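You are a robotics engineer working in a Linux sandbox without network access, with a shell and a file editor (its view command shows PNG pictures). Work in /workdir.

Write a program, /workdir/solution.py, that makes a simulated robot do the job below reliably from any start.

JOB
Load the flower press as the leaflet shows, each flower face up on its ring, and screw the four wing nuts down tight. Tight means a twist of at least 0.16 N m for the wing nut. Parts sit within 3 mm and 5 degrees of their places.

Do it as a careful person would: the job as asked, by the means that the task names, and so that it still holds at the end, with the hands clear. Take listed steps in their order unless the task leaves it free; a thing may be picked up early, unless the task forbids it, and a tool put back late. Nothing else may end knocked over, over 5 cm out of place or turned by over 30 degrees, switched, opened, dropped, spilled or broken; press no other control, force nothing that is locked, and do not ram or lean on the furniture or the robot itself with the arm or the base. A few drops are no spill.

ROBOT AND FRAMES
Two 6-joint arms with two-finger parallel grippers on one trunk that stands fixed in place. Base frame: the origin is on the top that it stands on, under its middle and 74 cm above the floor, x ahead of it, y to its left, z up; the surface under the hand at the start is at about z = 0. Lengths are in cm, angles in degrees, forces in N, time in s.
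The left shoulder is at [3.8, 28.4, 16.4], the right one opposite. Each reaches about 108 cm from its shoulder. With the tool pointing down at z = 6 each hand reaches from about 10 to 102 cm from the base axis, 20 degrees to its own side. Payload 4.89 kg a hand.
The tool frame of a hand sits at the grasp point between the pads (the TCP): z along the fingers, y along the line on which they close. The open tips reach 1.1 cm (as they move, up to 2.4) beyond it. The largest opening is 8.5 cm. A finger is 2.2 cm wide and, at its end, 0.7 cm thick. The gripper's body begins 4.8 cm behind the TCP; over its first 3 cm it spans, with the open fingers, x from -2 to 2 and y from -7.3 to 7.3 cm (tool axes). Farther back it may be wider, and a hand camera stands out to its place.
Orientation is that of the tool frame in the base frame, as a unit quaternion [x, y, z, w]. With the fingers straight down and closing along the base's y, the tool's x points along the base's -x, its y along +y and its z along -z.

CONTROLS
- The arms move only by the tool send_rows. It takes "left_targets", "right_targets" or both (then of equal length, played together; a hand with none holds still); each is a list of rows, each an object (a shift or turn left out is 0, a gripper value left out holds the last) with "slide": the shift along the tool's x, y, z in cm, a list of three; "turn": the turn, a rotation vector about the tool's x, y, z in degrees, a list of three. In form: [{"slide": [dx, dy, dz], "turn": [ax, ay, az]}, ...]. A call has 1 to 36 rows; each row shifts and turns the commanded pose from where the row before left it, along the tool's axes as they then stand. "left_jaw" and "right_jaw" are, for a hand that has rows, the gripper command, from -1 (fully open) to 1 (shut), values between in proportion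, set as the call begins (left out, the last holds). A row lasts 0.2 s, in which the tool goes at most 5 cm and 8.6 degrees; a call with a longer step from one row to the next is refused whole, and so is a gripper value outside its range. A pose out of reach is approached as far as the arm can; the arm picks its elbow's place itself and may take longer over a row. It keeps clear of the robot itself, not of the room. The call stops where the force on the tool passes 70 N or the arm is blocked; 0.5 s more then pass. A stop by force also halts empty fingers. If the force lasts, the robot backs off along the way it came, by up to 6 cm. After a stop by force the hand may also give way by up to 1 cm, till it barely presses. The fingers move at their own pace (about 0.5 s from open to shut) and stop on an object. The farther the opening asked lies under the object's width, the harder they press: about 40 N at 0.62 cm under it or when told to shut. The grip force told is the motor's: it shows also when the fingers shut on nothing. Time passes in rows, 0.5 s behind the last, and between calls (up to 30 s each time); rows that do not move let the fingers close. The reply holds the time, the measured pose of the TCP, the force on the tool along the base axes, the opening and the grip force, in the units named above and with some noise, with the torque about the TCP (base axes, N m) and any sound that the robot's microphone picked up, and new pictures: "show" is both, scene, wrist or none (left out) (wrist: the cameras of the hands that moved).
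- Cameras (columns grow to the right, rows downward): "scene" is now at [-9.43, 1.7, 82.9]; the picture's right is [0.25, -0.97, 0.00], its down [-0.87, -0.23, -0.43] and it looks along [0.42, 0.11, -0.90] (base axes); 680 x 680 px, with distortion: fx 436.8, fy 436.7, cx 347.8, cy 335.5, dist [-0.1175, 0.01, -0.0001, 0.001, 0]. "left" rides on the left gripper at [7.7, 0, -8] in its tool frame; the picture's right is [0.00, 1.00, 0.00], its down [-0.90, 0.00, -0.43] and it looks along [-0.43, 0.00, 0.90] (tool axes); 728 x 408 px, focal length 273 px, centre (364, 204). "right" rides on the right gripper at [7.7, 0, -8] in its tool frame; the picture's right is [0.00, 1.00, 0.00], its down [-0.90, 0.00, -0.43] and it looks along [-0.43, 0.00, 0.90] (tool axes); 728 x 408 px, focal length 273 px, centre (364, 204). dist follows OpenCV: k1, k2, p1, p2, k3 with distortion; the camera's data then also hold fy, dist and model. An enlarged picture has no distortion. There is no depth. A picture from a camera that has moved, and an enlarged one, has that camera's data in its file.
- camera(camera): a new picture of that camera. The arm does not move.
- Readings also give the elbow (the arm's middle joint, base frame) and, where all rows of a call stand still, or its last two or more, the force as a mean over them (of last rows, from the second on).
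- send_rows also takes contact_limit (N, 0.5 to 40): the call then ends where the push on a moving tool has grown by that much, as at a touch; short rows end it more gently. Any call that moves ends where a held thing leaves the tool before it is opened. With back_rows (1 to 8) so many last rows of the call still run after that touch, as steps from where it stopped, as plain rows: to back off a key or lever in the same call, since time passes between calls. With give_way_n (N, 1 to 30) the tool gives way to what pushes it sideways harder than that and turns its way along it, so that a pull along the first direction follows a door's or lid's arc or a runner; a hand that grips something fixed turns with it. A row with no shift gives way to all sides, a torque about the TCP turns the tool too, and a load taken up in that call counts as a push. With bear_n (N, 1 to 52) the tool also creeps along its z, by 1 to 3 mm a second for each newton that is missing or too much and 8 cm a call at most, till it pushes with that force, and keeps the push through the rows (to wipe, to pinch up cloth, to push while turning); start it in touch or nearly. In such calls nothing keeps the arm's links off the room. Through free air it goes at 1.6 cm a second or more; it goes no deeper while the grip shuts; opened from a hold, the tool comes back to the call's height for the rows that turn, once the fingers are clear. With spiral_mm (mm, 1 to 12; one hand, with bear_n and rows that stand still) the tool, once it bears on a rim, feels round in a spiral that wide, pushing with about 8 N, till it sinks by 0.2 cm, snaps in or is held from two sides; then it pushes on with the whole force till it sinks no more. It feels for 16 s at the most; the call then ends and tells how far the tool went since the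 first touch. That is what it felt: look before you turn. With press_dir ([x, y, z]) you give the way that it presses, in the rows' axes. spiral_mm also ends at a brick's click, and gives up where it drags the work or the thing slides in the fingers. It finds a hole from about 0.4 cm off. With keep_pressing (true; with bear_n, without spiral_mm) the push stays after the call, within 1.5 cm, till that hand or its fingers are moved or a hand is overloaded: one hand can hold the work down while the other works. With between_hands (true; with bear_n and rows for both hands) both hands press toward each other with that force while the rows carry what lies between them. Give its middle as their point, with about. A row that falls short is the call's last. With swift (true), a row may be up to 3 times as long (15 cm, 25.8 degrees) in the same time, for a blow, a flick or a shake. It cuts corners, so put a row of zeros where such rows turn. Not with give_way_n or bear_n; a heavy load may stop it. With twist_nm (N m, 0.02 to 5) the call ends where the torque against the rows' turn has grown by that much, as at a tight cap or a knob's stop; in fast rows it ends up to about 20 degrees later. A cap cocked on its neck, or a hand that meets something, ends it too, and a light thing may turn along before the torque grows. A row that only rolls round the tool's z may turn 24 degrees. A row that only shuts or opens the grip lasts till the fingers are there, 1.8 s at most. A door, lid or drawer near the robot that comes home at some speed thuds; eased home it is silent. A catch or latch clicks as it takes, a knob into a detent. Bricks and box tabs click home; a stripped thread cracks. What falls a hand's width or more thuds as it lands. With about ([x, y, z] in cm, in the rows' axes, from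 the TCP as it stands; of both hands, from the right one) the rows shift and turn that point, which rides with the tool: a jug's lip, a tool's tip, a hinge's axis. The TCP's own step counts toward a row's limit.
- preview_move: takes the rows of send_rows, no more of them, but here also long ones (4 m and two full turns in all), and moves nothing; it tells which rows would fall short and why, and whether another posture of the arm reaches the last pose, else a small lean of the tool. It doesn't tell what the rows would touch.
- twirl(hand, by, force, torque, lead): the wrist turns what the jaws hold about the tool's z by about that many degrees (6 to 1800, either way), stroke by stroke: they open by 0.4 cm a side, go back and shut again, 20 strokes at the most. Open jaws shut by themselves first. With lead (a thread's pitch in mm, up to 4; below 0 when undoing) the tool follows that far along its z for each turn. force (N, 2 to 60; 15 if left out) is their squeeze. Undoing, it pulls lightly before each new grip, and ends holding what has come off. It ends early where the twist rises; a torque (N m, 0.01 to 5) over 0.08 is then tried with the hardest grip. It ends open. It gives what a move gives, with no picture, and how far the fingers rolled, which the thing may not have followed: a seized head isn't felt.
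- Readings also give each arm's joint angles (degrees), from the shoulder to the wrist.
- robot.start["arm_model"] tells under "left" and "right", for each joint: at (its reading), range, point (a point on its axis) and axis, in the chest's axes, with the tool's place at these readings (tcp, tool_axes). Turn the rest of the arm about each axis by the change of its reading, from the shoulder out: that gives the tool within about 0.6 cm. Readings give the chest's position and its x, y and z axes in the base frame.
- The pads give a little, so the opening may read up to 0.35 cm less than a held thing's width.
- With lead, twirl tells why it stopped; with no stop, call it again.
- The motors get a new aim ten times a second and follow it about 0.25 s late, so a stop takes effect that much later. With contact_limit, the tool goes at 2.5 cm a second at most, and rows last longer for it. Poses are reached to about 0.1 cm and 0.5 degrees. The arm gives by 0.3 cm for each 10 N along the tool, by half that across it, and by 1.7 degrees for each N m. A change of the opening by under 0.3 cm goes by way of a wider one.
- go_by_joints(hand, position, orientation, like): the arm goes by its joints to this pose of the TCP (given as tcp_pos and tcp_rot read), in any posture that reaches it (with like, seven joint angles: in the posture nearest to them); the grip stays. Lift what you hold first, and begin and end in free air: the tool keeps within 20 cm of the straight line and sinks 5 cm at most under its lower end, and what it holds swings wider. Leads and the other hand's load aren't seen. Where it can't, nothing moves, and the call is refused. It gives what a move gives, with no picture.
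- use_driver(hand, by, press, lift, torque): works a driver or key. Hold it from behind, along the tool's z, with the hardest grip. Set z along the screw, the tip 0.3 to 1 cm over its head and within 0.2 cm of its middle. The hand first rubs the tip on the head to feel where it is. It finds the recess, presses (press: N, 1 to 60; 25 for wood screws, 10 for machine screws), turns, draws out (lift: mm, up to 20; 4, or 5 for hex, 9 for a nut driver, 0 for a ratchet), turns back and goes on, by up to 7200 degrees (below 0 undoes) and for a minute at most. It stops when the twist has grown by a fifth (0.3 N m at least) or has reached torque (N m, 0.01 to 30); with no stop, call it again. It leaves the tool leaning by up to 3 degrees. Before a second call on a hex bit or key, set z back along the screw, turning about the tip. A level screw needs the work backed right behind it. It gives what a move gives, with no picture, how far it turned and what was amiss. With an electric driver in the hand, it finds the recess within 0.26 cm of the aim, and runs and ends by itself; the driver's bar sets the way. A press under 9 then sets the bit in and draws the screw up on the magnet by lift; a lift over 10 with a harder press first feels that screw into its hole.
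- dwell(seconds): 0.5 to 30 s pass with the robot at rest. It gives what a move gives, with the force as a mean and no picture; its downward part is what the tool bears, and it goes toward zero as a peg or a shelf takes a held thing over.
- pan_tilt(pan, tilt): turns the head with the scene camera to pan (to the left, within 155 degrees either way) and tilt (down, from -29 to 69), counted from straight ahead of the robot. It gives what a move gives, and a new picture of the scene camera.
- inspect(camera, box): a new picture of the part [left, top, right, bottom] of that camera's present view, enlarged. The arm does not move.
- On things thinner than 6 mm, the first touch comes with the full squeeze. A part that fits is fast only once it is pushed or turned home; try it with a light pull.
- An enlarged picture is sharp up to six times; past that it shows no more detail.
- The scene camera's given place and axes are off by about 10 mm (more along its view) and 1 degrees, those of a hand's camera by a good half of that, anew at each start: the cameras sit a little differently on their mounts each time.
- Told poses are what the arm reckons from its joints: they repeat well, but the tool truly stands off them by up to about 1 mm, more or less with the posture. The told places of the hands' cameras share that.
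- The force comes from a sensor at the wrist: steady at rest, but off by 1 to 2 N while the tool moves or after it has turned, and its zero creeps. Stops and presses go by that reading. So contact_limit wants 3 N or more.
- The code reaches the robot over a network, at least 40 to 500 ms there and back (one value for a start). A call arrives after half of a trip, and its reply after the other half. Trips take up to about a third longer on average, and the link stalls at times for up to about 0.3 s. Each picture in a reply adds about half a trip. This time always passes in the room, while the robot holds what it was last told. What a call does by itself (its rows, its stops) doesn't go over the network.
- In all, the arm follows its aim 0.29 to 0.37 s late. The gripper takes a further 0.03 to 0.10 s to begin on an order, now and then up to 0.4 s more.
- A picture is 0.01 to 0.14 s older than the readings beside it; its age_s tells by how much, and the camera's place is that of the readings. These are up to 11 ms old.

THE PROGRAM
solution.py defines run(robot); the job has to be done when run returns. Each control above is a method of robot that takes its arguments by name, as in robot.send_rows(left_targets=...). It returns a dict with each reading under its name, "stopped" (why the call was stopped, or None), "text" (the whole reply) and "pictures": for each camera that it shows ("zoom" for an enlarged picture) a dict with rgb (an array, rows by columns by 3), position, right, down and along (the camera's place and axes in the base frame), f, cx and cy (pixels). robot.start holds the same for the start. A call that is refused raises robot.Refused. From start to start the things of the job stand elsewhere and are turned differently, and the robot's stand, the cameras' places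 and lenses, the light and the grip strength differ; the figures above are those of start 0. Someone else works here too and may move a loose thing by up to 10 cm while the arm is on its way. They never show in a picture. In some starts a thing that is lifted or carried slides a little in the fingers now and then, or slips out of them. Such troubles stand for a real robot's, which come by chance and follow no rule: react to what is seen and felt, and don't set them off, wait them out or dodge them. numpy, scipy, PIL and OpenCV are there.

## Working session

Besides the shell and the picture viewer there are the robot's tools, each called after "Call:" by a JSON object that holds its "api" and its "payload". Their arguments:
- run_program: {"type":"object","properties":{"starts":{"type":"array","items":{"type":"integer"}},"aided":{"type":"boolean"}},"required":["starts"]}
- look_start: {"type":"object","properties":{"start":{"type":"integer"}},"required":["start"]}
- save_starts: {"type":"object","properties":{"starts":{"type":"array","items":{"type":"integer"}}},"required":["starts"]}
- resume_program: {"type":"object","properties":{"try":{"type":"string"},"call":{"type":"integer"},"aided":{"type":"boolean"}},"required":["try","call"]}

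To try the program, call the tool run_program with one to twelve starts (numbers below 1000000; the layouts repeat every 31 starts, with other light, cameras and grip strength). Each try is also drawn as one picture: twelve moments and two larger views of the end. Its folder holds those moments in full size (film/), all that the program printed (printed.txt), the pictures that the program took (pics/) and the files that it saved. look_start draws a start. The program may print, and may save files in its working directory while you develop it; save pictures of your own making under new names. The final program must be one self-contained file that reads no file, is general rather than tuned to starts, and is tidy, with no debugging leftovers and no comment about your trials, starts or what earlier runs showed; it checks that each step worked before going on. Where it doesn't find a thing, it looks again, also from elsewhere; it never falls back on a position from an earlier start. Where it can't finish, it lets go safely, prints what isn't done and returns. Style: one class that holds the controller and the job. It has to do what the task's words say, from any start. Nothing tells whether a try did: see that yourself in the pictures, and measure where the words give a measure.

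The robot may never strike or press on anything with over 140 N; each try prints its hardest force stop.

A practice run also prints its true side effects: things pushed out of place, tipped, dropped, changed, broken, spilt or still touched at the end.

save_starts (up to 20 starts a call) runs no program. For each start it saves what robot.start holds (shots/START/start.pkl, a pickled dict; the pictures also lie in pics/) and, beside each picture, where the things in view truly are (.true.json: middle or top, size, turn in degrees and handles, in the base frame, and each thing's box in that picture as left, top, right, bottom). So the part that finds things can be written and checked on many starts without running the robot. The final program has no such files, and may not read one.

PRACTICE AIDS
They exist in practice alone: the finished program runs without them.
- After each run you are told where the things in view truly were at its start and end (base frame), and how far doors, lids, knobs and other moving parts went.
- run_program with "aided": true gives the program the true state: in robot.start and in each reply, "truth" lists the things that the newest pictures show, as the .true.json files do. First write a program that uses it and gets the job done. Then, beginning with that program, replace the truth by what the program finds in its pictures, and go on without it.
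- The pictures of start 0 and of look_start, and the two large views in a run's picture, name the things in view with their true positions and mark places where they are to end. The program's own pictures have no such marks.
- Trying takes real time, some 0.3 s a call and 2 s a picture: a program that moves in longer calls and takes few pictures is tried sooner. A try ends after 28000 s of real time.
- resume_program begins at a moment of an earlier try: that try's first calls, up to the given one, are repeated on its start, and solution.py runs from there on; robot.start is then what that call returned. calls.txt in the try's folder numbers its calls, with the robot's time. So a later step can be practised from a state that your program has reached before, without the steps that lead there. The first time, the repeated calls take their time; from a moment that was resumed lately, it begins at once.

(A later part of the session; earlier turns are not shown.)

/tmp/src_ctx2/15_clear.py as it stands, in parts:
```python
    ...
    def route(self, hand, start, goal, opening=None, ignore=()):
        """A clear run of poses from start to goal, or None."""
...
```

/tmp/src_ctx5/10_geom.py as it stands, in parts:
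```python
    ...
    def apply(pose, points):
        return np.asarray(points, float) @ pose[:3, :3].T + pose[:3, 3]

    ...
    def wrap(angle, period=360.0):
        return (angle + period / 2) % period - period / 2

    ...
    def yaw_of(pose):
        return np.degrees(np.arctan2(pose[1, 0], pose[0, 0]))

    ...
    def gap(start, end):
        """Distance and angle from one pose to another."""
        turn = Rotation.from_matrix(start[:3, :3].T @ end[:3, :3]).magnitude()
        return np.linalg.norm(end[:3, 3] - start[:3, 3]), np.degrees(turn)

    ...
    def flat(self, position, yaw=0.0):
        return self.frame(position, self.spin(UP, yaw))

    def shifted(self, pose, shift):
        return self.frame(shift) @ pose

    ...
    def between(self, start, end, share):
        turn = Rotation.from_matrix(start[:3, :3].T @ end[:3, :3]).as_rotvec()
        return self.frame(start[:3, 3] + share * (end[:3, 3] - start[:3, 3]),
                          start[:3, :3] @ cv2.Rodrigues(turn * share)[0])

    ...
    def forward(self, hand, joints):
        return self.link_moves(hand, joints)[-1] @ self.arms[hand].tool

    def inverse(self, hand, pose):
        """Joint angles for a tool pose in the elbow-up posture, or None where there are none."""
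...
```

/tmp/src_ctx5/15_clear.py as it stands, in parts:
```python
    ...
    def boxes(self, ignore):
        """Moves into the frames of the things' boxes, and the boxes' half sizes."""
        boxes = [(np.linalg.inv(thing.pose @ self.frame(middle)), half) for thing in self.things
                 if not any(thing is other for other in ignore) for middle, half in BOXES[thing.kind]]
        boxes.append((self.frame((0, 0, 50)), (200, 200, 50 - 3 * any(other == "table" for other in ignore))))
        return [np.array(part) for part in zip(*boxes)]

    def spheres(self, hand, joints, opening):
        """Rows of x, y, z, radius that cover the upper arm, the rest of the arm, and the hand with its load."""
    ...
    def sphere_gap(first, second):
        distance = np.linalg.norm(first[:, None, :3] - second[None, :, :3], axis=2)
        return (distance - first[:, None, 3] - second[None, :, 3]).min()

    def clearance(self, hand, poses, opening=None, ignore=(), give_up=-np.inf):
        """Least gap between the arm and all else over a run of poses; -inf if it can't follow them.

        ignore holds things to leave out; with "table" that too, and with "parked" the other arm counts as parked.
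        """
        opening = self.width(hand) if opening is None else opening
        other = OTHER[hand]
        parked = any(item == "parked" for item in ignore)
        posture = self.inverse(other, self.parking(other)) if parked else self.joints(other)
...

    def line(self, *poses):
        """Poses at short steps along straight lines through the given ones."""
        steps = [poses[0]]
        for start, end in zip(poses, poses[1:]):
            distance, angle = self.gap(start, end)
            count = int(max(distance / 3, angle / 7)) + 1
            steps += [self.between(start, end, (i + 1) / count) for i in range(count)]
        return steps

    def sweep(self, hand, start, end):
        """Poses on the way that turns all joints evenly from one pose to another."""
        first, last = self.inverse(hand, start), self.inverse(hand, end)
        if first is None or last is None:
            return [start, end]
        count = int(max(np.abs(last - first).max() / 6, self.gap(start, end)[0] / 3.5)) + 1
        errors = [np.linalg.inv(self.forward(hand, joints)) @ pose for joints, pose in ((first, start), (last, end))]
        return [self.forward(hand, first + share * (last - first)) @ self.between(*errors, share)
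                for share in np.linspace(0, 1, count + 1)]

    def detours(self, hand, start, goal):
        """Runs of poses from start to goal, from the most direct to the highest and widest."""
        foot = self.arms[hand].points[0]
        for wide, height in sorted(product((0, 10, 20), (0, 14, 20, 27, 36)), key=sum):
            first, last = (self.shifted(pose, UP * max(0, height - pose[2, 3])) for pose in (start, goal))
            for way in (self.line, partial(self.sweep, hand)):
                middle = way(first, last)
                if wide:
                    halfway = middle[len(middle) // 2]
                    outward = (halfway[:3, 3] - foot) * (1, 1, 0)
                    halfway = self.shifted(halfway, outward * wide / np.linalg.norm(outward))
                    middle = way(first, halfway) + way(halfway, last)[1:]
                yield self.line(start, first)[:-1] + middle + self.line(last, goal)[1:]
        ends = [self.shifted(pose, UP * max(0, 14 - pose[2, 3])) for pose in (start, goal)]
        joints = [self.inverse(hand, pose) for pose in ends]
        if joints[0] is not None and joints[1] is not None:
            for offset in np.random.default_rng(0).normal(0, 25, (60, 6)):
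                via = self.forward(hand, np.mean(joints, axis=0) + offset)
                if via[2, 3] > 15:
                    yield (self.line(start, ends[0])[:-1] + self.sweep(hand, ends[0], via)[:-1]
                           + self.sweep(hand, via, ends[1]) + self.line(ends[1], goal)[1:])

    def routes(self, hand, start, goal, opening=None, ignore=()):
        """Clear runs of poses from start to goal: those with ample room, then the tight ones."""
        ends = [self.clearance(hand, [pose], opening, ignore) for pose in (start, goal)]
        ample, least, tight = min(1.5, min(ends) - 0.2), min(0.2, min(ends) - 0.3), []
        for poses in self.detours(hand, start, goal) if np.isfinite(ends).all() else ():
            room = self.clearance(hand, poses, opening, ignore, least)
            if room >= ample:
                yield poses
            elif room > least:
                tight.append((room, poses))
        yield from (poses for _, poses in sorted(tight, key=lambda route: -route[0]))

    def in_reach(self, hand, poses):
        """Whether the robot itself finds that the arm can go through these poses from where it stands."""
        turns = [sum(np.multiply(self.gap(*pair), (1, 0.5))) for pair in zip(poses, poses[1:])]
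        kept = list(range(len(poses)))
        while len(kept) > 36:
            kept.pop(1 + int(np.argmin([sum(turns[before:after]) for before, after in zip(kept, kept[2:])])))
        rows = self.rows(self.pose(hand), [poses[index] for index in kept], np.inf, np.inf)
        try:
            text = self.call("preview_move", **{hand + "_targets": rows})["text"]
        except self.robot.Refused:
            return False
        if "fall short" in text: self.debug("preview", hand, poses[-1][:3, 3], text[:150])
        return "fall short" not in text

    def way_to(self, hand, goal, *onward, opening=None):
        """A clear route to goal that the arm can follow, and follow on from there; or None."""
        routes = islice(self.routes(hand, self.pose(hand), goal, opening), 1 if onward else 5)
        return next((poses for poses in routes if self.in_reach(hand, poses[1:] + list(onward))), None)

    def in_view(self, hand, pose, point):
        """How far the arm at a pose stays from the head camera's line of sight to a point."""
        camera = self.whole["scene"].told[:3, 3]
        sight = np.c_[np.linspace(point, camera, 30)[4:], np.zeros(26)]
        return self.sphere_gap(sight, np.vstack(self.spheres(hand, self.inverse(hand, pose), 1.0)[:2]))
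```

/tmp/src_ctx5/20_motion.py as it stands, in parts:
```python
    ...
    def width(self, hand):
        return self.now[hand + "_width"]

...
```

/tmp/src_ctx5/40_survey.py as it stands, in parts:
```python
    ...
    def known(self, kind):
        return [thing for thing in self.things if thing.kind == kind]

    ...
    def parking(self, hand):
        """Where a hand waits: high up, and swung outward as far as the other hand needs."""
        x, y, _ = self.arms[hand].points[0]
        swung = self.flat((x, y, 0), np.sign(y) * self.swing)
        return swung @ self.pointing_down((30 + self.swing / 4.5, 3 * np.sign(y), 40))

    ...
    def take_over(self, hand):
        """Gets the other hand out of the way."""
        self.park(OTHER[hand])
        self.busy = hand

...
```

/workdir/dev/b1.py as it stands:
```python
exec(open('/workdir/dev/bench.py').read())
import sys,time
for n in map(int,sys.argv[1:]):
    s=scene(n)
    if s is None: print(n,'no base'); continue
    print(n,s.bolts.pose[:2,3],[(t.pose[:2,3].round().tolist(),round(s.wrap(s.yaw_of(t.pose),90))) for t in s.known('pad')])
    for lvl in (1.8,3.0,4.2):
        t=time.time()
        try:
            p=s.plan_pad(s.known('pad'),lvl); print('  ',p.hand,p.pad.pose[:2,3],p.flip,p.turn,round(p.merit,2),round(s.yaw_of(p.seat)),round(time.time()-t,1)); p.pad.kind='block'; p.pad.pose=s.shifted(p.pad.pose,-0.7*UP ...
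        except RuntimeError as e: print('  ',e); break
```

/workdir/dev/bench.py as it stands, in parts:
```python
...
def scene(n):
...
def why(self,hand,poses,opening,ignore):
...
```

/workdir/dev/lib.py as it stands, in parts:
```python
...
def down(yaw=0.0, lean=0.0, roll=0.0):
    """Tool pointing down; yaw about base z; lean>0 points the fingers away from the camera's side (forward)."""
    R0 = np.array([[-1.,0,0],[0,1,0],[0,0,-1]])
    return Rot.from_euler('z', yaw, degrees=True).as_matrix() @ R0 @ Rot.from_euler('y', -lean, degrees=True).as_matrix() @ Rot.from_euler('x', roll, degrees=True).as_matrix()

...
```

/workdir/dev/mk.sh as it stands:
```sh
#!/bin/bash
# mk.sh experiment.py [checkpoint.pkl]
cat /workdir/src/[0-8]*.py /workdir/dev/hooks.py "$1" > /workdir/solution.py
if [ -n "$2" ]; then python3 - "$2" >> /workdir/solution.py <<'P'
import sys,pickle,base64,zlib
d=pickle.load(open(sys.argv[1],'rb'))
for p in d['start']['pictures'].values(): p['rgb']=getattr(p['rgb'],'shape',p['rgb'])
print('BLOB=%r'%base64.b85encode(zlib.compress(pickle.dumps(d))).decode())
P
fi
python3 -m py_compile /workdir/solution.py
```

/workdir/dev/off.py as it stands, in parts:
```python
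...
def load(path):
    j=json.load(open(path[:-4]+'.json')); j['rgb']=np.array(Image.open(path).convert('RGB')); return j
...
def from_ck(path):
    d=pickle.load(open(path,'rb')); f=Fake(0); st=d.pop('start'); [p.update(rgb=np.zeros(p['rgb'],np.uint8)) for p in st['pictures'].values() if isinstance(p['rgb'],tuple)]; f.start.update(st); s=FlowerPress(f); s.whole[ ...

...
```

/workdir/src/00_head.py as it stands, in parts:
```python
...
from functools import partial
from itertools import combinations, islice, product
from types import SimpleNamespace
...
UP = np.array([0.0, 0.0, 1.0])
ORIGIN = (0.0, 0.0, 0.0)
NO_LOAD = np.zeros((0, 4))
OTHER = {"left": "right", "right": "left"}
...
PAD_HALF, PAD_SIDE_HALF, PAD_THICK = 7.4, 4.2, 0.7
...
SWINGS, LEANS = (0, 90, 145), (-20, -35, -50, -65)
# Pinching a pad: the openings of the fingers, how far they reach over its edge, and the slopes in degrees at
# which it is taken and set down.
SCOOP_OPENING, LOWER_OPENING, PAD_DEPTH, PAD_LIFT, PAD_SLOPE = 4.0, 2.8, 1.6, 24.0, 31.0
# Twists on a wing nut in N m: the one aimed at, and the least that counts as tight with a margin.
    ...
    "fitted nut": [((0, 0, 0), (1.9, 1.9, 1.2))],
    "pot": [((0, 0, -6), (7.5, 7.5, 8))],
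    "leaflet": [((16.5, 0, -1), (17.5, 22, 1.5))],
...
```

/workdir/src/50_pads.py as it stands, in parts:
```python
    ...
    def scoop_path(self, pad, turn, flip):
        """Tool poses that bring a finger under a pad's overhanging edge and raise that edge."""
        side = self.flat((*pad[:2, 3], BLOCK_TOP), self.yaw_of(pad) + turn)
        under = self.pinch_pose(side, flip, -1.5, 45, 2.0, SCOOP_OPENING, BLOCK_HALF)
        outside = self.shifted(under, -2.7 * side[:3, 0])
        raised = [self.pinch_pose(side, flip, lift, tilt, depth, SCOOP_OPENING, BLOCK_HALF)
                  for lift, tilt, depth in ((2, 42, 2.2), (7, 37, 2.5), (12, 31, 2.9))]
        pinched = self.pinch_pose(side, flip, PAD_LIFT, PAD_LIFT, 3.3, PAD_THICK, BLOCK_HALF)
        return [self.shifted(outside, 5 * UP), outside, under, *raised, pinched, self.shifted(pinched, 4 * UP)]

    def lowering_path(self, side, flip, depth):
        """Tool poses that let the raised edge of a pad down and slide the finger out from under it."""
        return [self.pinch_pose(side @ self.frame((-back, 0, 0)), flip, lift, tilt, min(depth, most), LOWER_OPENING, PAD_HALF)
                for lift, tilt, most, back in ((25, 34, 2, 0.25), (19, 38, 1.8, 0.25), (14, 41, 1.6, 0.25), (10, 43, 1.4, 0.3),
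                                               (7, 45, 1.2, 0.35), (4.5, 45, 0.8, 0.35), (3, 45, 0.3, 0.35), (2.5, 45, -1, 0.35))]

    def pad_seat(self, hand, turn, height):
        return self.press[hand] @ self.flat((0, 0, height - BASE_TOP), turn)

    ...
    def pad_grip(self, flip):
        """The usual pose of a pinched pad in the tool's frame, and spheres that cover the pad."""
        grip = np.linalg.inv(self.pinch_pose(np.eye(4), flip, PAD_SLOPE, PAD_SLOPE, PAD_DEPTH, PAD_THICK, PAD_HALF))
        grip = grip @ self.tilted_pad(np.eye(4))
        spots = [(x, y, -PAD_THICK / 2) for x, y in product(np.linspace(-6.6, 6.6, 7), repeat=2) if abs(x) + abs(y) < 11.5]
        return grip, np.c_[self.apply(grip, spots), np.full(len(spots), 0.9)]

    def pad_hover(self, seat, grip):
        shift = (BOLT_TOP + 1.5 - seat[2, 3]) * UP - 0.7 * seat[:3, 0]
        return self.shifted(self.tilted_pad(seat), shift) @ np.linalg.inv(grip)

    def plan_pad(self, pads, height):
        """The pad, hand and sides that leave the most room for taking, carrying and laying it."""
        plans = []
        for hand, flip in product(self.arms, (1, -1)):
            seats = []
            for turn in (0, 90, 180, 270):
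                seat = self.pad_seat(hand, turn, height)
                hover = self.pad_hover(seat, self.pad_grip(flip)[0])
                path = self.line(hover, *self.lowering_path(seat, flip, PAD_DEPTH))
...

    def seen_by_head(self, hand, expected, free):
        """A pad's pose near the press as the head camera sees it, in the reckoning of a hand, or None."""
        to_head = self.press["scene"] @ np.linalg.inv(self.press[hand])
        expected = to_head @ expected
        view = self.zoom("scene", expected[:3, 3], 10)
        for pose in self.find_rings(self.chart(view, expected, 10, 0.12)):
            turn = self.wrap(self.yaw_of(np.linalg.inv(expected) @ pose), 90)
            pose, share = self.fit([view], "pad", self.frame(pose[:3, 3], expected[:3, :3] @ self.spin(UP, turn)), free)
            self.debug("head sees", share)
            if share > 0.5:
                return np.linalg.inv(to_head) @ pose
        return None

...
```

```bash
cd /workdir; python3 - <<'P'
p='src/15_clear.py'; t=open(p).read()
a=t.index('    def clearance(self'); b=t.index('    def line(self')
t=t[:a]+'''    def gauge(self, hand, opening=None, ignore=()):
        """A function that gives, for an arm's joint angles, the least gap between it and all else.

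        ignore holds things to leave out; with "table" that too, and with "parked" the other arm counts as parked.
        """
        opening = self.width(hand) if opening is None else opening
        other = OTHER[hand]
        parked = any(item == "parked" for item in ignore)
        posture = self.inverse(other, self.parking(other)) if parked else self.joints(other)
        feet = np.array([(*arm.points[0][:2], z, 6.5) for arm in self.arms.values() for z in range(1, 18, 4)])
        mast = np.vstack([np.linspace((0, 0, 10, 2.2), (-14, 0, 80, 2.2), 24), (0, 0, 1, 5.5), (0, 0, 9, 5), (-7, 0, 10, 3)])
        mast[:, :3] = self.apply(self.flat(ORIGIN, self.now["head pan, tilt"][0]), mast[:, :3])
        others = np.vstack([*self.spheres(other, posture, self.width(other)), mast])
        into, halves = self.boxes(ignore)

        def room(joints):
            upper, arm, tool = self.spheres(hand, joints, opening)
            moving, own = np.vstack([arm, tool]), np.vstack([feet, upper])
            out = np.abs(moving[:, :3] @ into[:, :3, :3].transpose(0, 2, 1) + into[:, None, :3, 3]) - halves[:, None]
            distance = np.linalg.norm(np.maximum(out, 0), axis=2) + np.minimum(out.max(axis=2), 0)
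            return min(self.sphere_gap(np.vstack([upper, moving]), others) - 1.5, self.sphere_gap(arm[-12:], own) - 0.5,
                       self.sphere_gap(tool, own) - 1.8, (distance - moving[:, 3]).min())

        return room

    def clearance(self, hand, poses, opening=None, ignore=(), give_up=-np.inf):
        """Least gap between the arm and all else over a run of poses; -inf if it can't follow them."""
        room, least, last = self.gauge(hand, opening, ignore), np.inf, None
        for pose in poses:
            joints = self.inverse(hand, pose)
            if joints is None or (last is not None and np.abs(joints - last).max() > 45):
                return -np.inf
            last, least = joints, min(least, room(joints))
            if least <= give_up:
                break
        return least

'''+t[b:]
a=t.index('    def sweep(self'); b=t.index('    def detours(self')
t=t[:a]+'''    def joint_steps(self, hand, first, last):
        """Joint angles at short, even steps from one posture to another."""
        distance = self.gap(self.forward(hand, first), self.forward(hand, last))[0]
        return list(np.linspace(first, last, int(max(np.abs(last - first).max() / 6, distance / 3.5)) + 2))

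    def sweep(self, hand, start, end, postures=None):
        """Poses from one to another through the given postures, or with all joints turning evenly."""
        first, last = self.inverse(hand, start), self.inverse(hand, end)
        if first is None or last is None:
            return [start, end]
        postures = postures or self.joint_steps(hand, first, last)
        errors = [np.linalg.inv(self.forward(hand, joints)) @ pose for joints, pose in ((first, start), (last, end))]
        return [self.forward(hand, joints) @ self.between(*errors, share)
                for joints, share in zip(postures, np.linspace(0, 1, len(postures)))]

    def explore(self, hand, start, goal, room):
        """Postures from start to goal, found by growing a random tree from each until they meet; or None."""
        ends = [self.inverse(hand, pose) for pose in (start, goal)]
        gaps, random = [room(end) for end in ends], np.random.default_rng(0)

        def free(joints):
            needed = min(1.8, *(gap + np.abs(joints - end).max() / 12 for gap, end in zip(gaps, ends))) - 0.3
            again = self.inverse(hand, self.forward(hand, joints))
            return again is not None and np.abs(again - joints).max() < 3 and room(joints) > needed

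        def grow(tree, target):
            branch = tree[np.argmin([np.abs(branch[-1] - target).sum() for branch in tree])]
            for joints in takewhile(free, self.joint_steps(hand, branch[-1], target)[1:]):
                branch = branch + [joints]
                tree.append(branch)
            return branch

        trees = [[[end]] for end in ends]
        for turn in range(150):
            tip = grow(trees[turn % 2], ends[0] + random.random() * (ends[1] - ends[0]) + random.normal(0, 30, 6))[-1]
            if np.allclose(grow(trees[1 - turn % 2], tip)[-1], tip):
                way = grow(trees[0], tip) + grow(trees[1], tip)[::-1]
                for _ in range(25):
                    first, last = np.sort(random.choice(len(way), 2, replace=False))
                    shortcut = self.joint_steps(hand, way[first], way[last])
                    if len(shortcut) <= last - first and all(map(free, shortcut)):
                        way[first:last + 1] = shortcut
                return way
        return None

'''+t[b:]
a=t.index('        ends = [self.shifted(pose, UP * max(0, 14'); b=t.index('    def in_reach(self')
t=t[:a]+'''
    def routes(self, hand, start, goal, opening=None, ignore=()):
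        """Clear runs of poses from start to goal: the plain ones with ample room, a winding one, then tight ones."""
        tightest = min(self.clearance(hand, [pose], opening, ignore) for pose in (start, goal))
        if tightest == -np.inf:
            return
        ample, least, tight = min(1.5, tightest - 0.2), min(0.2, tightest - 0.3), []
        for poses in self.detours(hand, start, goal):
            room = self.clearance(hand, poses, opening, ignore, least)
            if room >= ample:
                yield poses
            elif room > least:
                tight.append((room, poses))
        postures = self.explore(hand, start, goal, self.gauge(hand, opening, ignore))
        if postures:
            yield self.sweep(hand, start, goal, postures)
        yield from (poses for _, poses in sorted(tight, key=lambda route: -route[0]))

'''+t[b:]
open(p,'w').write(t)
p='src/00_head.py'; t=open(p).read()
t=t.replace("combinations, islice, product","combinations, islice, product, takewhile")
open(p,'w').write(t)
P
cat > dev/b5.py <<'P'
exec(open('/workdir/dev/bench.py').read())
# what the model says for start 2's lift-off that pressed on the upper arm
s=from_ck(glob.glob('runs/041_start2/ck_s1_*')[0]); parked(s)
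print(open('runs/041_start2/log.txt').read()[900:2600])
P
python3 dev/b5.py
```

```text
 left [30.43 22.56  5.49] left hand would fall short: row 35 (row 35: the arm would meet the robot's body; short by 0.4 cm and 2.0 degrees; another posture of the arm reaches t
[152s #118] plan 0.173 left [22.52 29.51] 1 90 -89.925
[158s #121] close 0.978 [22.59 29.56  3.2   0.    0.   63.37]
[174s #129] head sees 0.956
[174s #129] grip change [ 0.31 -0.01  0.   -0.    0.   -0.  ]
[175s #130] down left [30.48, 20.51, 14.53] F [0.4, 0.3, -0.3] T [0.01, 0.02, -0.04] w 0.69 35.5 
[178s #131] down left [30.51, 20.25, 10.13] F [-0.4, 0.1, 0.3] T [0.05, -0.01, 0.1] w 0.69 35.6 
[178s #132] head sees 0.972
[178s #132] grip change [-0.06 -0.03  0.   -0.    0.   -0.11]
[179s #133] down left [30.47, 20.05, 8.8] F [1.1, 0.7, -0.8] T [-0.12, 0.01, -0.09] w 0.69 36.1 
[185s #137] head sees 0.961
[185s #137] laid pad [ 0.14 -0.01 -0.29  0.16 -0.09  0.05]
[185s #137] checkpoint s2
[197s #142] rings 0.972 [ 0.05 -0.08  0.    0.    0.   -0.11] [(np.float64(0.31), [0.5, 0.18]), (np.float64(0.53), [0.02, 0.33]), (np.float64(0.47), [0.07, -0.28]), (np.float64(0.47), [-0.18, -0.16])]
[197s #143] pick daisy left [44.3  19.97  2.3 ] 330
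[201s #146] sight daisy 1.0 [44.34 20.14  2.3 ] 0.0
[202s #149] sight daisy 1.0 [44.34 20.14  2.3 ] 0.0
[202s #149] locate daisy [44.34 20.14  2.3 ] miss 0.004
[210s #154] gripped left [44.32, 20.19, 3.94] F [-0.2, 0.6, 0.0] T [-0.1, -0.06, -0.01] w 3.96 1.5 
[212s #156] in hand daisy 0.75 [-0.04  0.01  0.    0.    0.   -0.  ]
[217s #161] in hand daisy 0.778 [-0.1   0.02  0.    0.   -0.   -0.  ]
[226s #169] rings 0.961 [ 0.04 -0.1   0.    0.    0.   -0.14] [(np.float64(1.0), [0.01, 0.03]), (np.float64(0.5), [0.19, -0.34]), (np.float64(0.42), [0.07, 0.01]), (np.f
```

```bash
cd /workdir; grep -n "plan \|SETBACK\|close " runs/041_start2/log.txt | cut -c1-200; cat > dev/b5.py <<'P'
exec(open('/workdir/dev/bench.py').read())
s=from_ck(glob.glob('runs/041_start2/ck_s3_*')[0]); parked(s)
for pad in s.known('pad'):
  for turn in (0,90,180,270):
    path=s.scoop_path(pad.pose,turn,1); s.load['left']=s.pad_grip(1)[1]
    print(pad.pose[:2,3],turn,[why(s,'left',[s.shifted(path[-2],z*UP)],0.7,(pad,'table')) for z in (0,2,4,6)])
P
python3 dev/b5.py
```

```text
6:[126s #101] plan 0.713 left [23.72 30.49] 1 180 -89.925
7:[134s #104] close 0.956 [23.8  30.63  3.2   0.    0.   57.02]
8:[143s #109] SETBACK the pad did not come along
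10:[152s #118] plan 0.173 left [22.52 29.51] 1 90 -89.925
11:[158s #121] close 0.978 [22.59 29.56  3.2   0.    0.   63.37]
38:[251s #193] SETBACK the daisy has slipped out
48:[284s #228] SETBACK the daisy has slipped out
58:[317s #263] SETBACK the daisy has slipped out
68:[354s #301] SETBACK the daisy has slipped out
96:[482s #420] plan 1.272 left [29.98 55.95] 1 180 -89.925
97:[493s #424] close 0.967 [29.94 55.85  3.2   0.    0.   77.57]
118:[562s #478] plan 0.948 left [49.02 36.29] 1 0 -89.925
119:[566s #481] close 0.989 [49.01 36.34  3.2   0.    0.   81.3 ]
172:[737s #622] SETBACK no hand has room to grip a washer
176:[745s #635] SETBACK no hand has room to grip a washer
180:[754s #648] SETBACK no hand has room to grip a washer
184:[762s #661] SETBACK no hand has room to grip a washer
188:[771s #674] SETBACK no hand has room to grip a washer
[49.02 36.29] 0 [(3.4, 'table/49@0/1'), (5.0, 'bolts/1@0/1'), (6.5, 'bolts/1@0/1'), (7.3, 'leaflet/14@0/1')]
[49.02 36.29] 90 [(-12.3, 'wall/-7@0/1'), (-12.3, 'wall/-7@0/1'), (-12.3, 'wall/-7@0/1'), (-12.3, 'wall/-7@0/1')]
[49.02 36.29] 180 [(-3.2, 'pot/-4@0/1'), (-2.4, 'pot/-3@0/1'), (-1.3, 'pot/-2@0/1'), (0.4, 'pot/-2@0/1')]
[49.02 36.29] 270 [(-99, 'ik@0'), (-99, 'ik@0'), (-99, 'ik@0'), (-99, 'ik@0')]
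[29.98 55.95] 0 [(-99, 'ik@0'), (-99, 'ik@0'), (-99, 'ik@0'), (-99, 'ik@0')]
[29.98 55.95] 90 [(0.5, 'pot/-4@0/1'), (0.9, 'pot/-3@0/1'), (1.8, 'pot/-3@0/1'), (3.1, 'pot/-3@0/1')]
[29.98 55.95] 180 [(3.4, 'table/53@0/1'), (5.4, 'table/53@0/1'), (7.4, 'table/53@0/1'), (6.6, 'tool-self@0/1')]
[29.98 55.95] 270 [(-99, 'ik@0'), (-4.6, 'wrist-self@0/1'), (-5.3, 'tool-self@0/1'), (-5.6, 'tool-self@0/1')]
```

```bash
cd /workdir; grep -n "^#10[4-9] " runs/041_start2/text.txt | cut -c1-420; cat > dev/b5.py <<'P'
exec(open('/workdir/dev/bench.py').read())
s=from_ck(glob.glob('runs/041_start2/ck_s1_*')[0]); parked(s)
pad=min(s.known('pad'),key=lambda p:p.pose[1,3]); pad.pose=s.flat((23.8,30.63,3.2),57.02)
for turn in (0,90,180,270):
    path=s.scoop_path(pad.pose,turn,1); s.load['left']=s.pad_grip(1)[1]
    print(pad.pose[:2,3],turn,path[-2][:3,3],[why(s,'left',[s.shifted(path[-2],z*UP)],0.7,(pad,'table')) for z in (0,2,4,6)])
P
python3 dev/b5.py
```

```text
104:#104 inspect {'camera': 'left', 'box': [199, 74, 599, 297]} 1.82 times; it has an f, cx and cy of its own
105:#105 send_rows {'left_targets': 3, 'contact_limit': 10} l=[28.57, 38.05, 3.69] j=[-42.1, -0.5, 0.0, 143.2, 98.8, 78.9, 100.6] w=4.05 F=[-0.2, 0.1, 0.3] left joints allow a turn about the tool's z of: [270.0, -70.0]
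106:#106 send_rows {'left_targets': 4, 'contact_limit': 8} l=[27.16, 35.8, 3.75] j=[-39.8, -3.4, 0.0, 145.8, 98.7, 78.3, 102.4] w=4.05 F=[0.5, 0.2, -0.2] left joints allow a turn about the tool's z of: [270.0, -70.0]
107:#107 send_rows {'left_targets': 7} l=[26.76, 35.19, 7.4] j=[-42.3, 7.7, 0.0, 137.6, 79.9, 76.6, 96.0] w=4.05 F=[0.6, -0.1, -0.8] left joints allow a turn about the tool's z of: [270.0, -80.0]
108:#108 send_rows {'left_targets': 1, 'left_jaw': 1.0} l=[26.78, 35.2, 7.36] j=[-42.3, 7.8, 0.0, 137.6, 80.0, 76.6, 96.0] w=0.69 F=[0.6, -0.2, -0.7] left_mean force: [0.94, -0.28, -0.66] | right_mean force: [0.22, 0.14, 0.44] | left joints allow a turn about the tool's z of: [270.0, -80.0]
109:#109 send_rows {'left_targets': 4} l=[26.85, 35.32, 13.2] j=[-42.3, -2.1, 0.0, 134.1, 68.4, 76.7, 94.6] w=1.24 F=[0.4, 3.2, -16.2] left joints allow a turn about the tool's z of: [270.0, -80.0] | the left upper arm leant on something, up to 14 N
[23.8  30.63] 0 [20.86 26.1   7.29] [(2.0, 'mast@0/1'), (2.4, 'mast@0/1'), (2.8, 'mast@0/1'), (3.1, 'mast@0/1')]
[23.8  30.63] 90 [28.33 27.69  7.29] [(0.9, 'bolts/-1@0/1'), (2.1, 'bolts/3@0/1'), (2.6, 'bolts/3@0/1'), (3.8, 'bolts/3@0/1')]
[23.8  30.63] 180 [26.74 35.16  7.29] [(-0.4, 'stack/53@0/1'), (0.7, 'stack/53@0/1'), (-0.7, 'tool-self@0/1'), (-2.5, 'tool-self@0/1')]
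[23.8  30.63] 270 [19.27 33.57  7.29] [(-99, 'ik@0'), (-99, 'ik@0'), (-99, 'ik@0'), (-99, 'ik@0')]
```

```bash
cd /workdir; python3 - <<'P'
p='src/50_pads.py'; t=open(p).read()
a=t.index('    def plan_pad(self'); b=t.index('    def seen_by_head(self')
t=t[:a]+'''    def pad_plans(self, pads, height):
        """Choices of pad, hand and sides, those with the most room for taking and laying it first."""
        plans = []
        for hand, flip in product(self.arms, (1, -1)):
            grip, load = self.pad_grip(flip)
            seats = []
            for turn in (0, 90, 180, 270):
                seat = self.pad_seat(hand, turn, height)
                hover = self.pad_hover(seat, grip)
                path = self.line(hover, *self.lowering_path(seat, flip, PAD_DEPTH))
                room = self.clearance(hand, path, LOWER_OPENING, (self.stack, "table", "parked"), -0.6)
                if room > -0.6:
                    seats.append((min(room, self.in_view(hand, hover, seat[:3, 3]) - 4), seat, hover))
            for pad, turn in product(pads, (0, 90, 180, 270)):
                path = self.scoop_path(pad.pose, turn, flip)
                steps = self.line(*path[:3], *path[-2:])
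                if self.clearance(hand, steps, SCOOP_OPENING, (pad, "parked"), -0.6) > -0.6:
                    free = self.clearance(hand, steps, SCOOP_OPENING, (pad, "table", "parked"))
                    self.load[hand] = load
                    lifted = self.clearance(hand, path[-1:], PAD_THICK, (pad, "parked")) + 0.8
                    self.load[hand] = NO_LOAD
                    for room, seat, hover in seats if lifted > -0.6 else ():
                        change = np.abs(self.inverse(hand, hover) - self.inverse(hand, path[-1])).max()
                        plans.append(SimpleNamespace(merit=min(room, free, lifted, 1.5) - change / 200, pad=pad, hand=hand,
                                                     flip=flip, turn=turn, seat=seat, hover=hover, path=path))
        return sorted(plans, key=lambda plan: -plan.merit)

    def plan_pad(self, pads, height):
        """A way to take a pad to the press that the arm can follow to its end."""
        for least, self.swing in product((-0.5, -np.inf), SWINGS):
            for plan in takewhile(lambda plan: plan.merit > least, self.pad_plans(pads, height)[:15]):
                hand = plan.hand
                self.take_over(hand)
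                self.load[hand] = self.pad_grip(plan.flip)[1]
                carry = next(self.routes(hand, plan.path[-1], plan.hover, PAD_THICK, (plan.pad,)), None)
                self.load[hand] = NO_LOAD
                lowering = self.lowering_path(self.shifted(plan.seat, -0.3 * UP - 0.5 * plan.seat[:3, 0]), plan.flip, PAD_DEPTH)
                if carry and self.way_to(hand, *plan.path, *carry[1:], *lowering, opening=SCOOP_OPENING):
                    return plan
        raise RuntimeError("no hand has room to take a pad to the press")

'''+t[b:]
t=t.replace("pinched, self.shifted(pinched, 4 * UP)]","pinched, self.shifted(pinched, 4 * UP - side[:3, 0])]")
open(p,'w').write(t)
P
sed -i 's/round(time.time()-t,1))/s.swing,round(time.time()-t,1))/' dev/b1.py
(python3 dev/b1.py 0 1 2 3 4 5 6 7 > /tmp/a.txt &  python3 dev/b1.py 8 9 10 11 12 13 14 15 > /tmp/b.txt; wait); cat /tmp/a.txt /tmp/b.txt
```

```text
0 [32.57 12.76] [([25.0, 32.0], 15), ([26.0, 52.0], -18), ([48.0, 42.0], -11)]
   left [48.2 42.5] 1 180 1.1 180 0 0.7
   left [25.  32.4] 1 270 1.35 180 0 1.1
   left [25.8 52.3] 1 270 1.27 180 0 0.5
1 [28.75  2.01] [([21.0, 22.0], -18), ([27.0, 46.0], 18), ([50.0, 30.0], 13)]
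   left [21.  21.7] -1 270 1.37 180 0 0.8
   left [49.8 29.8] -1 0 1.25 -90 0 0.7
   left [27.1 46.5] 1 270 1.21 180 0 0.5
2 [34.32 13.45] [([24.0, 31.0], -33), ([30.0, 56.0], -12), ([49.0, 36.0], -9)]
   left [30.  55.9] 1 0 1.27 -91 0 0.9
   left [49.  36.5] 1 0 1.27 -91 0 0.7
   left [23.9 30.7] -1 180 1.24 89 0 0.5
3 [30.26  3.42] [([20.0, 20.0], -17), ([24.0, 46.0], 33), ([47.0, 33.0], -17)]
   right [19.7 20.2] -1 270 1.37 180 0 1.0
   left [23.6 46.1] -1 180 1.19 180 0 0.8
   left [46.6 33.3] -1 180 0.59 180 0 0.5
4 [29.05 12.32] [([21.0, 30.0], -18), ([24.0, 51.0], -37), ([48.0, 40.0], -17)]
   left [20.8 29.6] -1 270 1.39 180 0 1.2
   left [24.5 50.8] 1 0 1.23 -90 0 0.9
   left [48.3 40.2] 1 0 1.21 180 0 0.4
5 [30.54  3.84] [([15.0, 22.0], -12), ([26.0, 46.0], -28), ([53.0, 29.0], 7)]
   left [15.4 21.7] -1 270 1.32 -180 0 0.8
   left [53.2 28.7] -1 0 1.29 -90 0 0.6
   right [25.7 46. ] -1 270 1.27 -180 0 1.0
6 [31.33  3.35] [([17.0, 21.0], -8), ([22.0, 46.0], -6), ([44.0, 34.0], 27)]
   left [17.1 21. ] -1 270 1.32 -179 0 0.9
   left [43.6 34.2] -1 0 1.21 -89 0 0.7
   left [22.1 45.5] -1 0 0.32 -89 0 1.0
7 [32.22 11.9 ] [([27.0, 30.0], -6), ([25.0, 53.0], 0), ([52.0, 40.0], 32)]
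   left [24.9 52.6] -1 270 1.26 179 0 0.9
   left [51.8 39.8] 1 0 1.34 -91 0 0.7
   left [26.7 30.3] 1 270 1.06 179 0 0.5
8 [30.4  13.17] [([20.0, 26.0], 12), ([26.0, 56.0], 1), ([52.0, 39.0], 33)]
   left [20.5 26.3] -1 270 1.3 -180 0 0.6
   left [26.1 55.8] 1 0 1.24 -90 0 0.7
   left [51.5 39.2] -1 0 1.14 -180 0 0.4
9 [30.75  8.21] [([23.0, 28.0], 7), ([22.0, 51.0], 17), ([44.0, 37.0], 32)]
   left [44.1 36.6] 1 0 1.05 180 0 0.9
   left [22.6 27.9] -1 270 1.35 180 0 1.1
   left [21.5 50.7] 1 180 0.56 90 0 0.5
10 [29.13  2.63] [([24.0, 25.0], -1), ([28.0, 44.0], -15), ([50.0, 29.0], 1)]
   left [28.3 43.6] -1 270 1.22 180 0 0.8
   left [23.9 25. ] 1 270 0.23 180 0 0.6
   left [49.8 28.7] 1 180 -0.05 90 0 0.3
11 [ 31.97 -16.09] [([24.0, -2.0], 31), ([16.0, 20.0], -12), ([47.0, 9.0], 29)]
   right [46.9  8.6] 1 0 1.18 -179 0 1.1
   left [15.8 19.8] -1 180 1.19 -179 0 0.8
   right [24.1 -1.5] -1 270 0.71 -179 0 0.5
12 [29.53  3.44] [([19.0, 18.0], 21), ([30.0, 43.0], 2), ([48.0, 30.0], 8)]
   left [18.8 18.3] -1 270 1.29 -180 0 1.2
   left [29.5 43.1] 1 270 1.29 -180 0 0.6
   left [48.3 29.8] -1 0 1.26 -90 0 0.5
13 [31.75  6.98] [([16.0, 20.0], 12), ([38.0, 51.0], 0), ([51.0, 33.0], 7)]
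   left [16. 20.] 1 180 1.31 -179 0 0.9
   left [38.1 50.7] -1 0 1.22 -89 0 0.7
   left [50.6 33.1] 1 180 0.59 -179 0 0.5
14 [28.6  11.05] [([18.0, 26.0], 13), ([21.0, 51.0], 9), ([52.0, 38.0], 16)]
   left [18.5 26.2] -1 270 1.34 -180 0 0.9
   left [21.2 50.7] 1 0 0.94 -180 0 0.5
   no hand has room to take a pad to the press
15 [33.87 14.8 ] [([26.0, 32.0], -7), ([20.0, 54.0], 3), ([49.0, 40.0], -22)]
   left [26.1 32.2] -1 270 1.25 91 0 0.8
   left [20.3 54.5] 1 0 1.19 -89 0 1.1
   left [49.2 39.7] 1 180 0.65 91 0 0.3
```

```bash
cd /workdir; cat > dev/b5.py <<'P'
exec(open('/workdir/dev/bench.py').read())
s=scene(14)
print([(t.kind,t.pose[:3,3].round(1),round(s.yaw_of(t.pose))) for t in s.things if t.kind in('pot','leaflet','wall')])
for p in s.known('pad')[:2]: p.kind='block'; p.pose=s.shifted(p.pose,-0.7*UP)
pad=s.known('pad')[0]
for s.swing in SWINGS:
  for hand,flip,turn in product(s.arms,(1,-1),(0,90,180,270)):
    path=s.scoop_path(pad.pose,turn,flip); L=s.line(*path[:3],*path[-2:])
    if s.swing==0 or hand=='right': print(s.swing,hand,flip,round(s.wrap(s.yaw_of(pad.pose)+turn)),[why(s,hand,[p],SCOOP_OPENING,(pad,)) for p in path[::2]+[path[-1]]])
P
python3 dev/b5.py | sed 's/@0\/1//g'
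```

```text
[('pot', array([57.2, 59.4, 13. ]), 0), ('leaflet', array([48.6,  1. ,  0. ]), 2), ('wall', array([68. ,  1.6, 26.7]), 0)]
0 left 1 -74 [(-2.6, 'pot/1'), (-2.5, 'pot/-1'), (-2.8, 'pot/2'), (-3.5, 'pot/2'), (-2.6, 'pot/1')]
0 left 1 16 [(-99, 'ik@0'), (0.3, 'table/5'), (-0.6, 'wrist-self'), (-99, 'ik@0'), (-99, 'ik@0')]
0 left 1 106 [(-3.1, 'leaflet/3'), (-3.5, 'leaflet/-2'), (-4.1, 'leaflet/-1'), (-4.5, 'leaflet/-1'), (-2.4, 'leaflet/-1')]
0 left 1 -164 [(-15.9, 'wall/-7'), (-13.3, 'wall/-7'), (-15.5, 'wall/-7'), (-18.2, 'wall/-7'), (-19.1, 'wall/-7')]
0 left -1 -74 [(-1.2, 'pot/0'), (-2.5, 'pot/-1'), (-2.3, 'pot/-1'), (-2.1, 'pot/-1'), (-1.6, 'pot/-1')]
0 left -1 16 [(-99, 'ik@0'), (0.3, 'table/8'), (-0.6, 'wrist-self'), (-99, 'ik@0'), (-99, 'ik@0')]
0 left -1 106 [(-3.1, 'leaflet/6'), (-3.5, 'leaflet/-2'), (-4.1, 'leaflet/-1'), (-4.5, 'leaflet/-1'), (-2.4, 'leaflet/-1')]
0 left -1 -164 [(-15.9, 'wall/-7'), (-13.3, 'wall/-7'), (-15.5, 'wall/-7'), (-18.2, 'wall/-7'), (-19.1, 'wall/-7')]
0 right 1 -74 [(-99, 'ik@0'), (-99, 'ik@0'), (-99, 'ik@0'), (-99, 'ik@0'), (-99, 'ik@0')]
0 right 1 16 [(-0.3, 'other'), (0.3, 'table/5'), (-0.2, 'other'), (-3.5, 'other'), (-2.6, 'other')]
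0 right 1 106 [(-3.1, 'leaflet/3'), (-4.6, 'leaflet/-20'), (-5.6, 'leaflet/-20'), (-5.4, 'leaflet/-17'), (-5.4, 'leaflet/-19')]
0 right 1 -164 [(-99, 'ik@0'), (-99, 'ik@0'), (-99, 'ik@0'), (-99, 'ik@0'), (-99, 'ik@0')]
0 right -1 -74 [(-99, 'ik@0'), (-99, 'ik@0'), (-99, 'ik@0'), (-99, 'ik@0'), (-99, 'ik@0')]
0 right -1 16 [(-0.3, 'other'), (0.3, 'table/8'), (-0.2, 'other'), (-3.5, 'other'), (-2.6, 'other')]
0 right -1 106 [(-3.1, 'leaflet/6'), (-4.6, 'leaflet/-20'), (-5.6, 'leaflet/-20'), (-5.4, 'leaflet/-17'), (-5.4, 'leaflet/-19')]
0 right -1 -164 [(-99, 'ik@0'), (-99, 'ik@0'), (-99, 'ik@0'), (-99, 'ik@0'), (-99, 'ik@0')]
90 right 1 -74 [(-99, 'ik@0'), (-99, 'ik@0'), (-99, 'ik@0'), (-99, 'ik@0'), (-99, 'ik@0')]
90 right 1 16 [(5.3, 'table/5'), (0.3, 'table/5'), (0.6, 'bolts/-13'), (-2.4, 'bolts/-21'), (0.9, 'bolts/-21')]
90 right 1 106 [(-3.1, 'leaflet/3'), (-4.6, 'leaflet/-20'), (-5.6, 'leaflet/-20'), (-5.4, 'leaflet/-17'), (-5.4, 'leaflet/-19')]
90 right 1 -164 [(-99, 'ik@0'), (-99, 'ik@0'), (-99, 'ik@0'), (-99, 'ik@0'), (-99, 'ik@0')]
90 right -1 -74 [(-99, 'ik@0'), (-99, 'ik@0'), (-99, 'ik@0'), (-99, 'ik@0'), (-99, 'ik@0')]
90 right -1 16 [(5.3, 'table/8'), (0.3, 'table/8'), (0.6, 'bolts/-13'), (-2.4, 'bolts/-21'), (0.9, 'bolts/-21')]
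90 right -1 106 [(-3.1, 'leaflet/6'), (-4.6, 'leaflet/-20'), (-5.6, 'leaflet/-20'), (-5.4, 'leaflet/-17'), (-5.4, 'leaflet/-19')]
90 right -1 -164 [(-99, 'ik@0'), (-99, 'ik@0'), (-99, 'ik@0'), (-99, 'ik@0'), (-99, 'ik@0')]
145 right 1 -74 [(-99, 'ik@0'), (-99, 'ik@0'), (-99, 'ik@0'), (-99, 'ik@0'), (-99, 'ik@0')]
145 right 1 16 [(5.3, 'table/5'), (0.3, 'table/5'), (0.6, 'bolts/-13'), (-2.4, 'bolts/-21'), (0.9, 'bolts/-21')]
145 right 1 106 [(-3.1, 'leaflet/3'), (-4.6, 'leaflet/-20'), (-5.6, 'leaflet/-20'), (-5.4, 'leaflet/-17'), (-5.4, 'leaflet/-19')]
145 right 1 -164 [(-99, 'ik@0'), (-99, 'ik@0'), (-99, 'ik@0'), (-99, 'ik@0'), (-99, 'ik@0')]
145 right -1 -74 [(-99, 'ik@0'), (-99, 'ik@0'), (-99, 'ik@0'), (-99, 'ik@0'), (-99, 'ik@0')]
145 right -1 16 [(5.3, 'table/8'), (0.3, 'table/8'), (0.6, 'bolts/-13'), (-2.4, 'bolts/-21'), (0.9, 'bolts/-21')]
145 right -1 106 [(-3.1, 'leaflet/6'), (-4.6, 'leaflet/-20'), (-5.6, 'leaflet/-20'), (-5.4, 'leaflet/-17'), (-5.4, 'leaflet/-19')]
145 right -1 -164 [(-99, 'ik@0'), (-99, 'ik@0'), (-99, 'ik@0'), (-99, 'ik@0'), (-99, 'ik@0')]
```

View /workdir/shots/14/pics/000_scene.png

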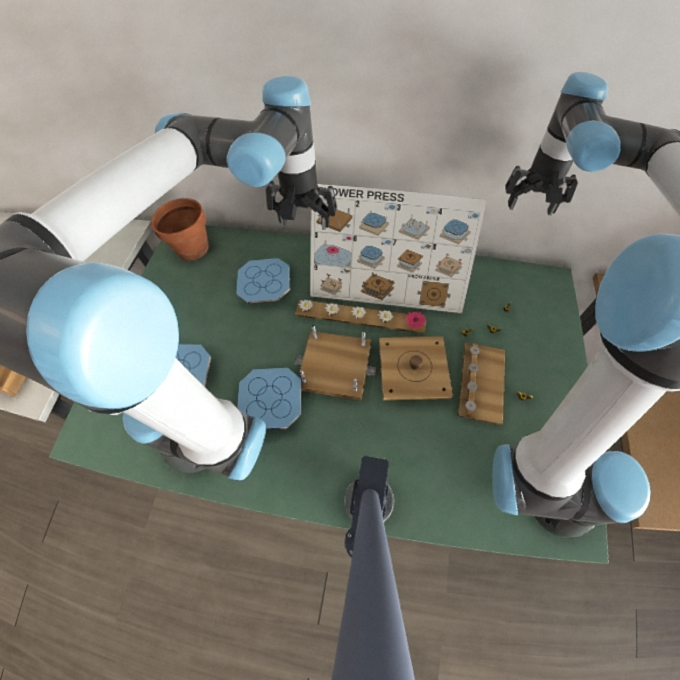

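```bash
cd /workdir; python3 - <<'P'
p='src/50_pads.py'; t=open(p).read()
t=t.replace("PAD_LIFT","PAD_SLOPE").replace("((2, 42, 2.2), (7, 37, 2.5), (12, 31, 2.9))","((2, 43, 2.2), (8, 40, 2.5), (16, 35, 2.9))")
open(p,'w').write(t)
p='src/00_head.py'; t=open(p).read()
t=t.replace('''# Pinching a pad: the openings of the fingers, how far they reach over its edge, and the slopes in degrees at
# which it is taken and set down.
SCOOP_OPENING, LOWER_OPENING, PAD_DEPTH, PAD_LIFT, PAD_SLOPE = 4.0, 2.8, 1.6, 24.0, 31.0''','''# Pinching a pad: the openings of the fingers, how far they reach over its edge, and its slope in degrees.
SCOOP_OPENING, LOWER_OPENING, PAD_DEPTH, PAD_SLOPE = 4.0, 2.8, 1.6, 31.0''')
t=t.replace('''"pot": [((0, 0, -6), (7.5, 7.5, 8))],''','''"pot": [((0, 0, -6), half) for half in ((7.5, 3.2, 8), (3.2, 7.5, 8), (5.8, 5.8, 8))],''')
open(p,'w').write(t)
P
(python3 dev/b1.py 0 1 2 3 4 5 6 7 > /tmp/a.txt &  python3 dev/b1.py 8 9 10 11 12 13 14 15 > /tmp/b.txt; wait); cat /tmp/a.txt /tmp/b.txt | awk '{printf "%s%s", $0, (NR%4==0?"\n":" |")}' | sed 's/\[(.*)\]//' ; dev/mk.sh dev/full.py
```

```text
0 [32.57 12.76]  |   left [25.8 52.3] 1 0 1.06 180 0 1.8 |   left [48.2 42.5] 1 180 1.15 90 0 0.6 |   left [25.  32.4] -1 270 1.34 180 0 1.0
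1 [28.75  2.01]  |   right [21.  21.7] -1 270 1.37 180 0 1.3 |   left [49.8 29.8] -1 0 1.3 -90 0 0.7 |   left [27.1 46.5] 1 270 1.21 180 0 0.6
2 [34.32 13.45]  |   left [49.  36.5] 1 0 1.3 -91 0 0.9 |   left [30.  55.9] 1 0 1.28 -91 0 0.8 |   left [23.9 30.7] -1 180 1.23 89 0 0.5
3 [30.26  3.42]  |   right [19.7 20.2] -1 270 1.37 180 0 1.2 |   left [23.6 46.1] -1 180 1.19 180 0 0.9 |   left [46.6 33.3] -1 180 0.61 180 0 0.6
4 [29.05 12.32]  |   left [20.8 29.6] -1 270 1.37 180 0 1.3 |   left [24.5 50.8] 1 0 1.24 -90 0 0.8 |   left [48.3 40.2] 1 0 1.22 180 0 0.5
5 [30.54  3.84]  |   left [53.2 28.7] -1 0 1.32 -90 0 0.9 |   left [15.4 21.7] -1 270 1.31 -180 0 0.7 |   left [25.7 46. ] 1 270 1.25 -180 0 0.6
6 [31.33  3.35]  |   left [17.1 21. ] -1 270 1.31 -179 0 1.5 |   left [43.6 34.2] -1 0 1.23 -89 0 0.7 |   left [22.1 45.5] -1 0 0.3 -89 0 0.9
7 [32.22 11.9 ]  |   left [24.9 52.6] -1 270 1.25 179 0 0.8 |   left [51.8 39.8] 1 0 1.35 -91 0 0.7 |   right [26.7 30.3] -1 270 1.07 179 0 0.7
8 [30.4  13.17]  |   left [20.5 26.3] -1 270 1.34 -180 0 0.7 |   left [26.1 55.8] 1 0 1.24 -90 0 1.2 |   left [51.5 39.2] -1 0 1.15 -180 0 0.5
9 [30.75  8.21]  |   left [21.5 50.7] -1 270 1.18 180 0 0.9 |   left [44.1 36.6] -1 0 1.27 -90 0 0.6 |   left [22.6 27.9] -1 270 1.33 180 0 0.9
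10 [29.13  2.63]  |   left [28.3 43.6] -1 270 1.22 180 0 0.9 |   right [23.9 25. ] 1 270 0.24 180 0 1.0 |   left [49.8 28.7] 1 180 -0.07 90 0 0.4
11 [ 31.97 -16.09]  |   right [46.9  8.6] 1 0 1.2 -179 0 1.1 |   left [15.8 19.8] -1 180 1.17 -179 0 0.7 |   right [24.1 -1.5] -1 270 0.71 -179 0 0.5
12 [29.53  3.44]  |   left [48.3 29.8] -1 0 1.3 -90 0 0.8 |   left [29.5 43.1] 1 270 1.29 -180 0 0.8 |   left [18.8 18.3] -1 270 1.28 -180 0 0.9
13 [31.75  6.98]  |   left [16. 20.] 1 180 1.32 -179 0 0.9 |   left [38.1 50.7] -1 0 1.24 -89 0 0.7 |   left [50.6 33.1] -1 0 1.03 -89 0 0.4
14 [28.6  11.05]  |   left [18.5 26.2] -1 270 1.33 -180 0 1.0 |   left [21.2 50.7] 1 270 0.94 -180 0 0.4 |   right [52.2 37.6] -1 90 0.44 -180 90 1.0
15 [33.87 14.8 ]  |   left [26.1 32.2] -1 270 1.25 91 0 0.8 |   left [49.2 39.7] -1 0 1.25 -89 0 0.6 |   left [20.3 54.5] 1 270 1.25 -179 0 0.5
```

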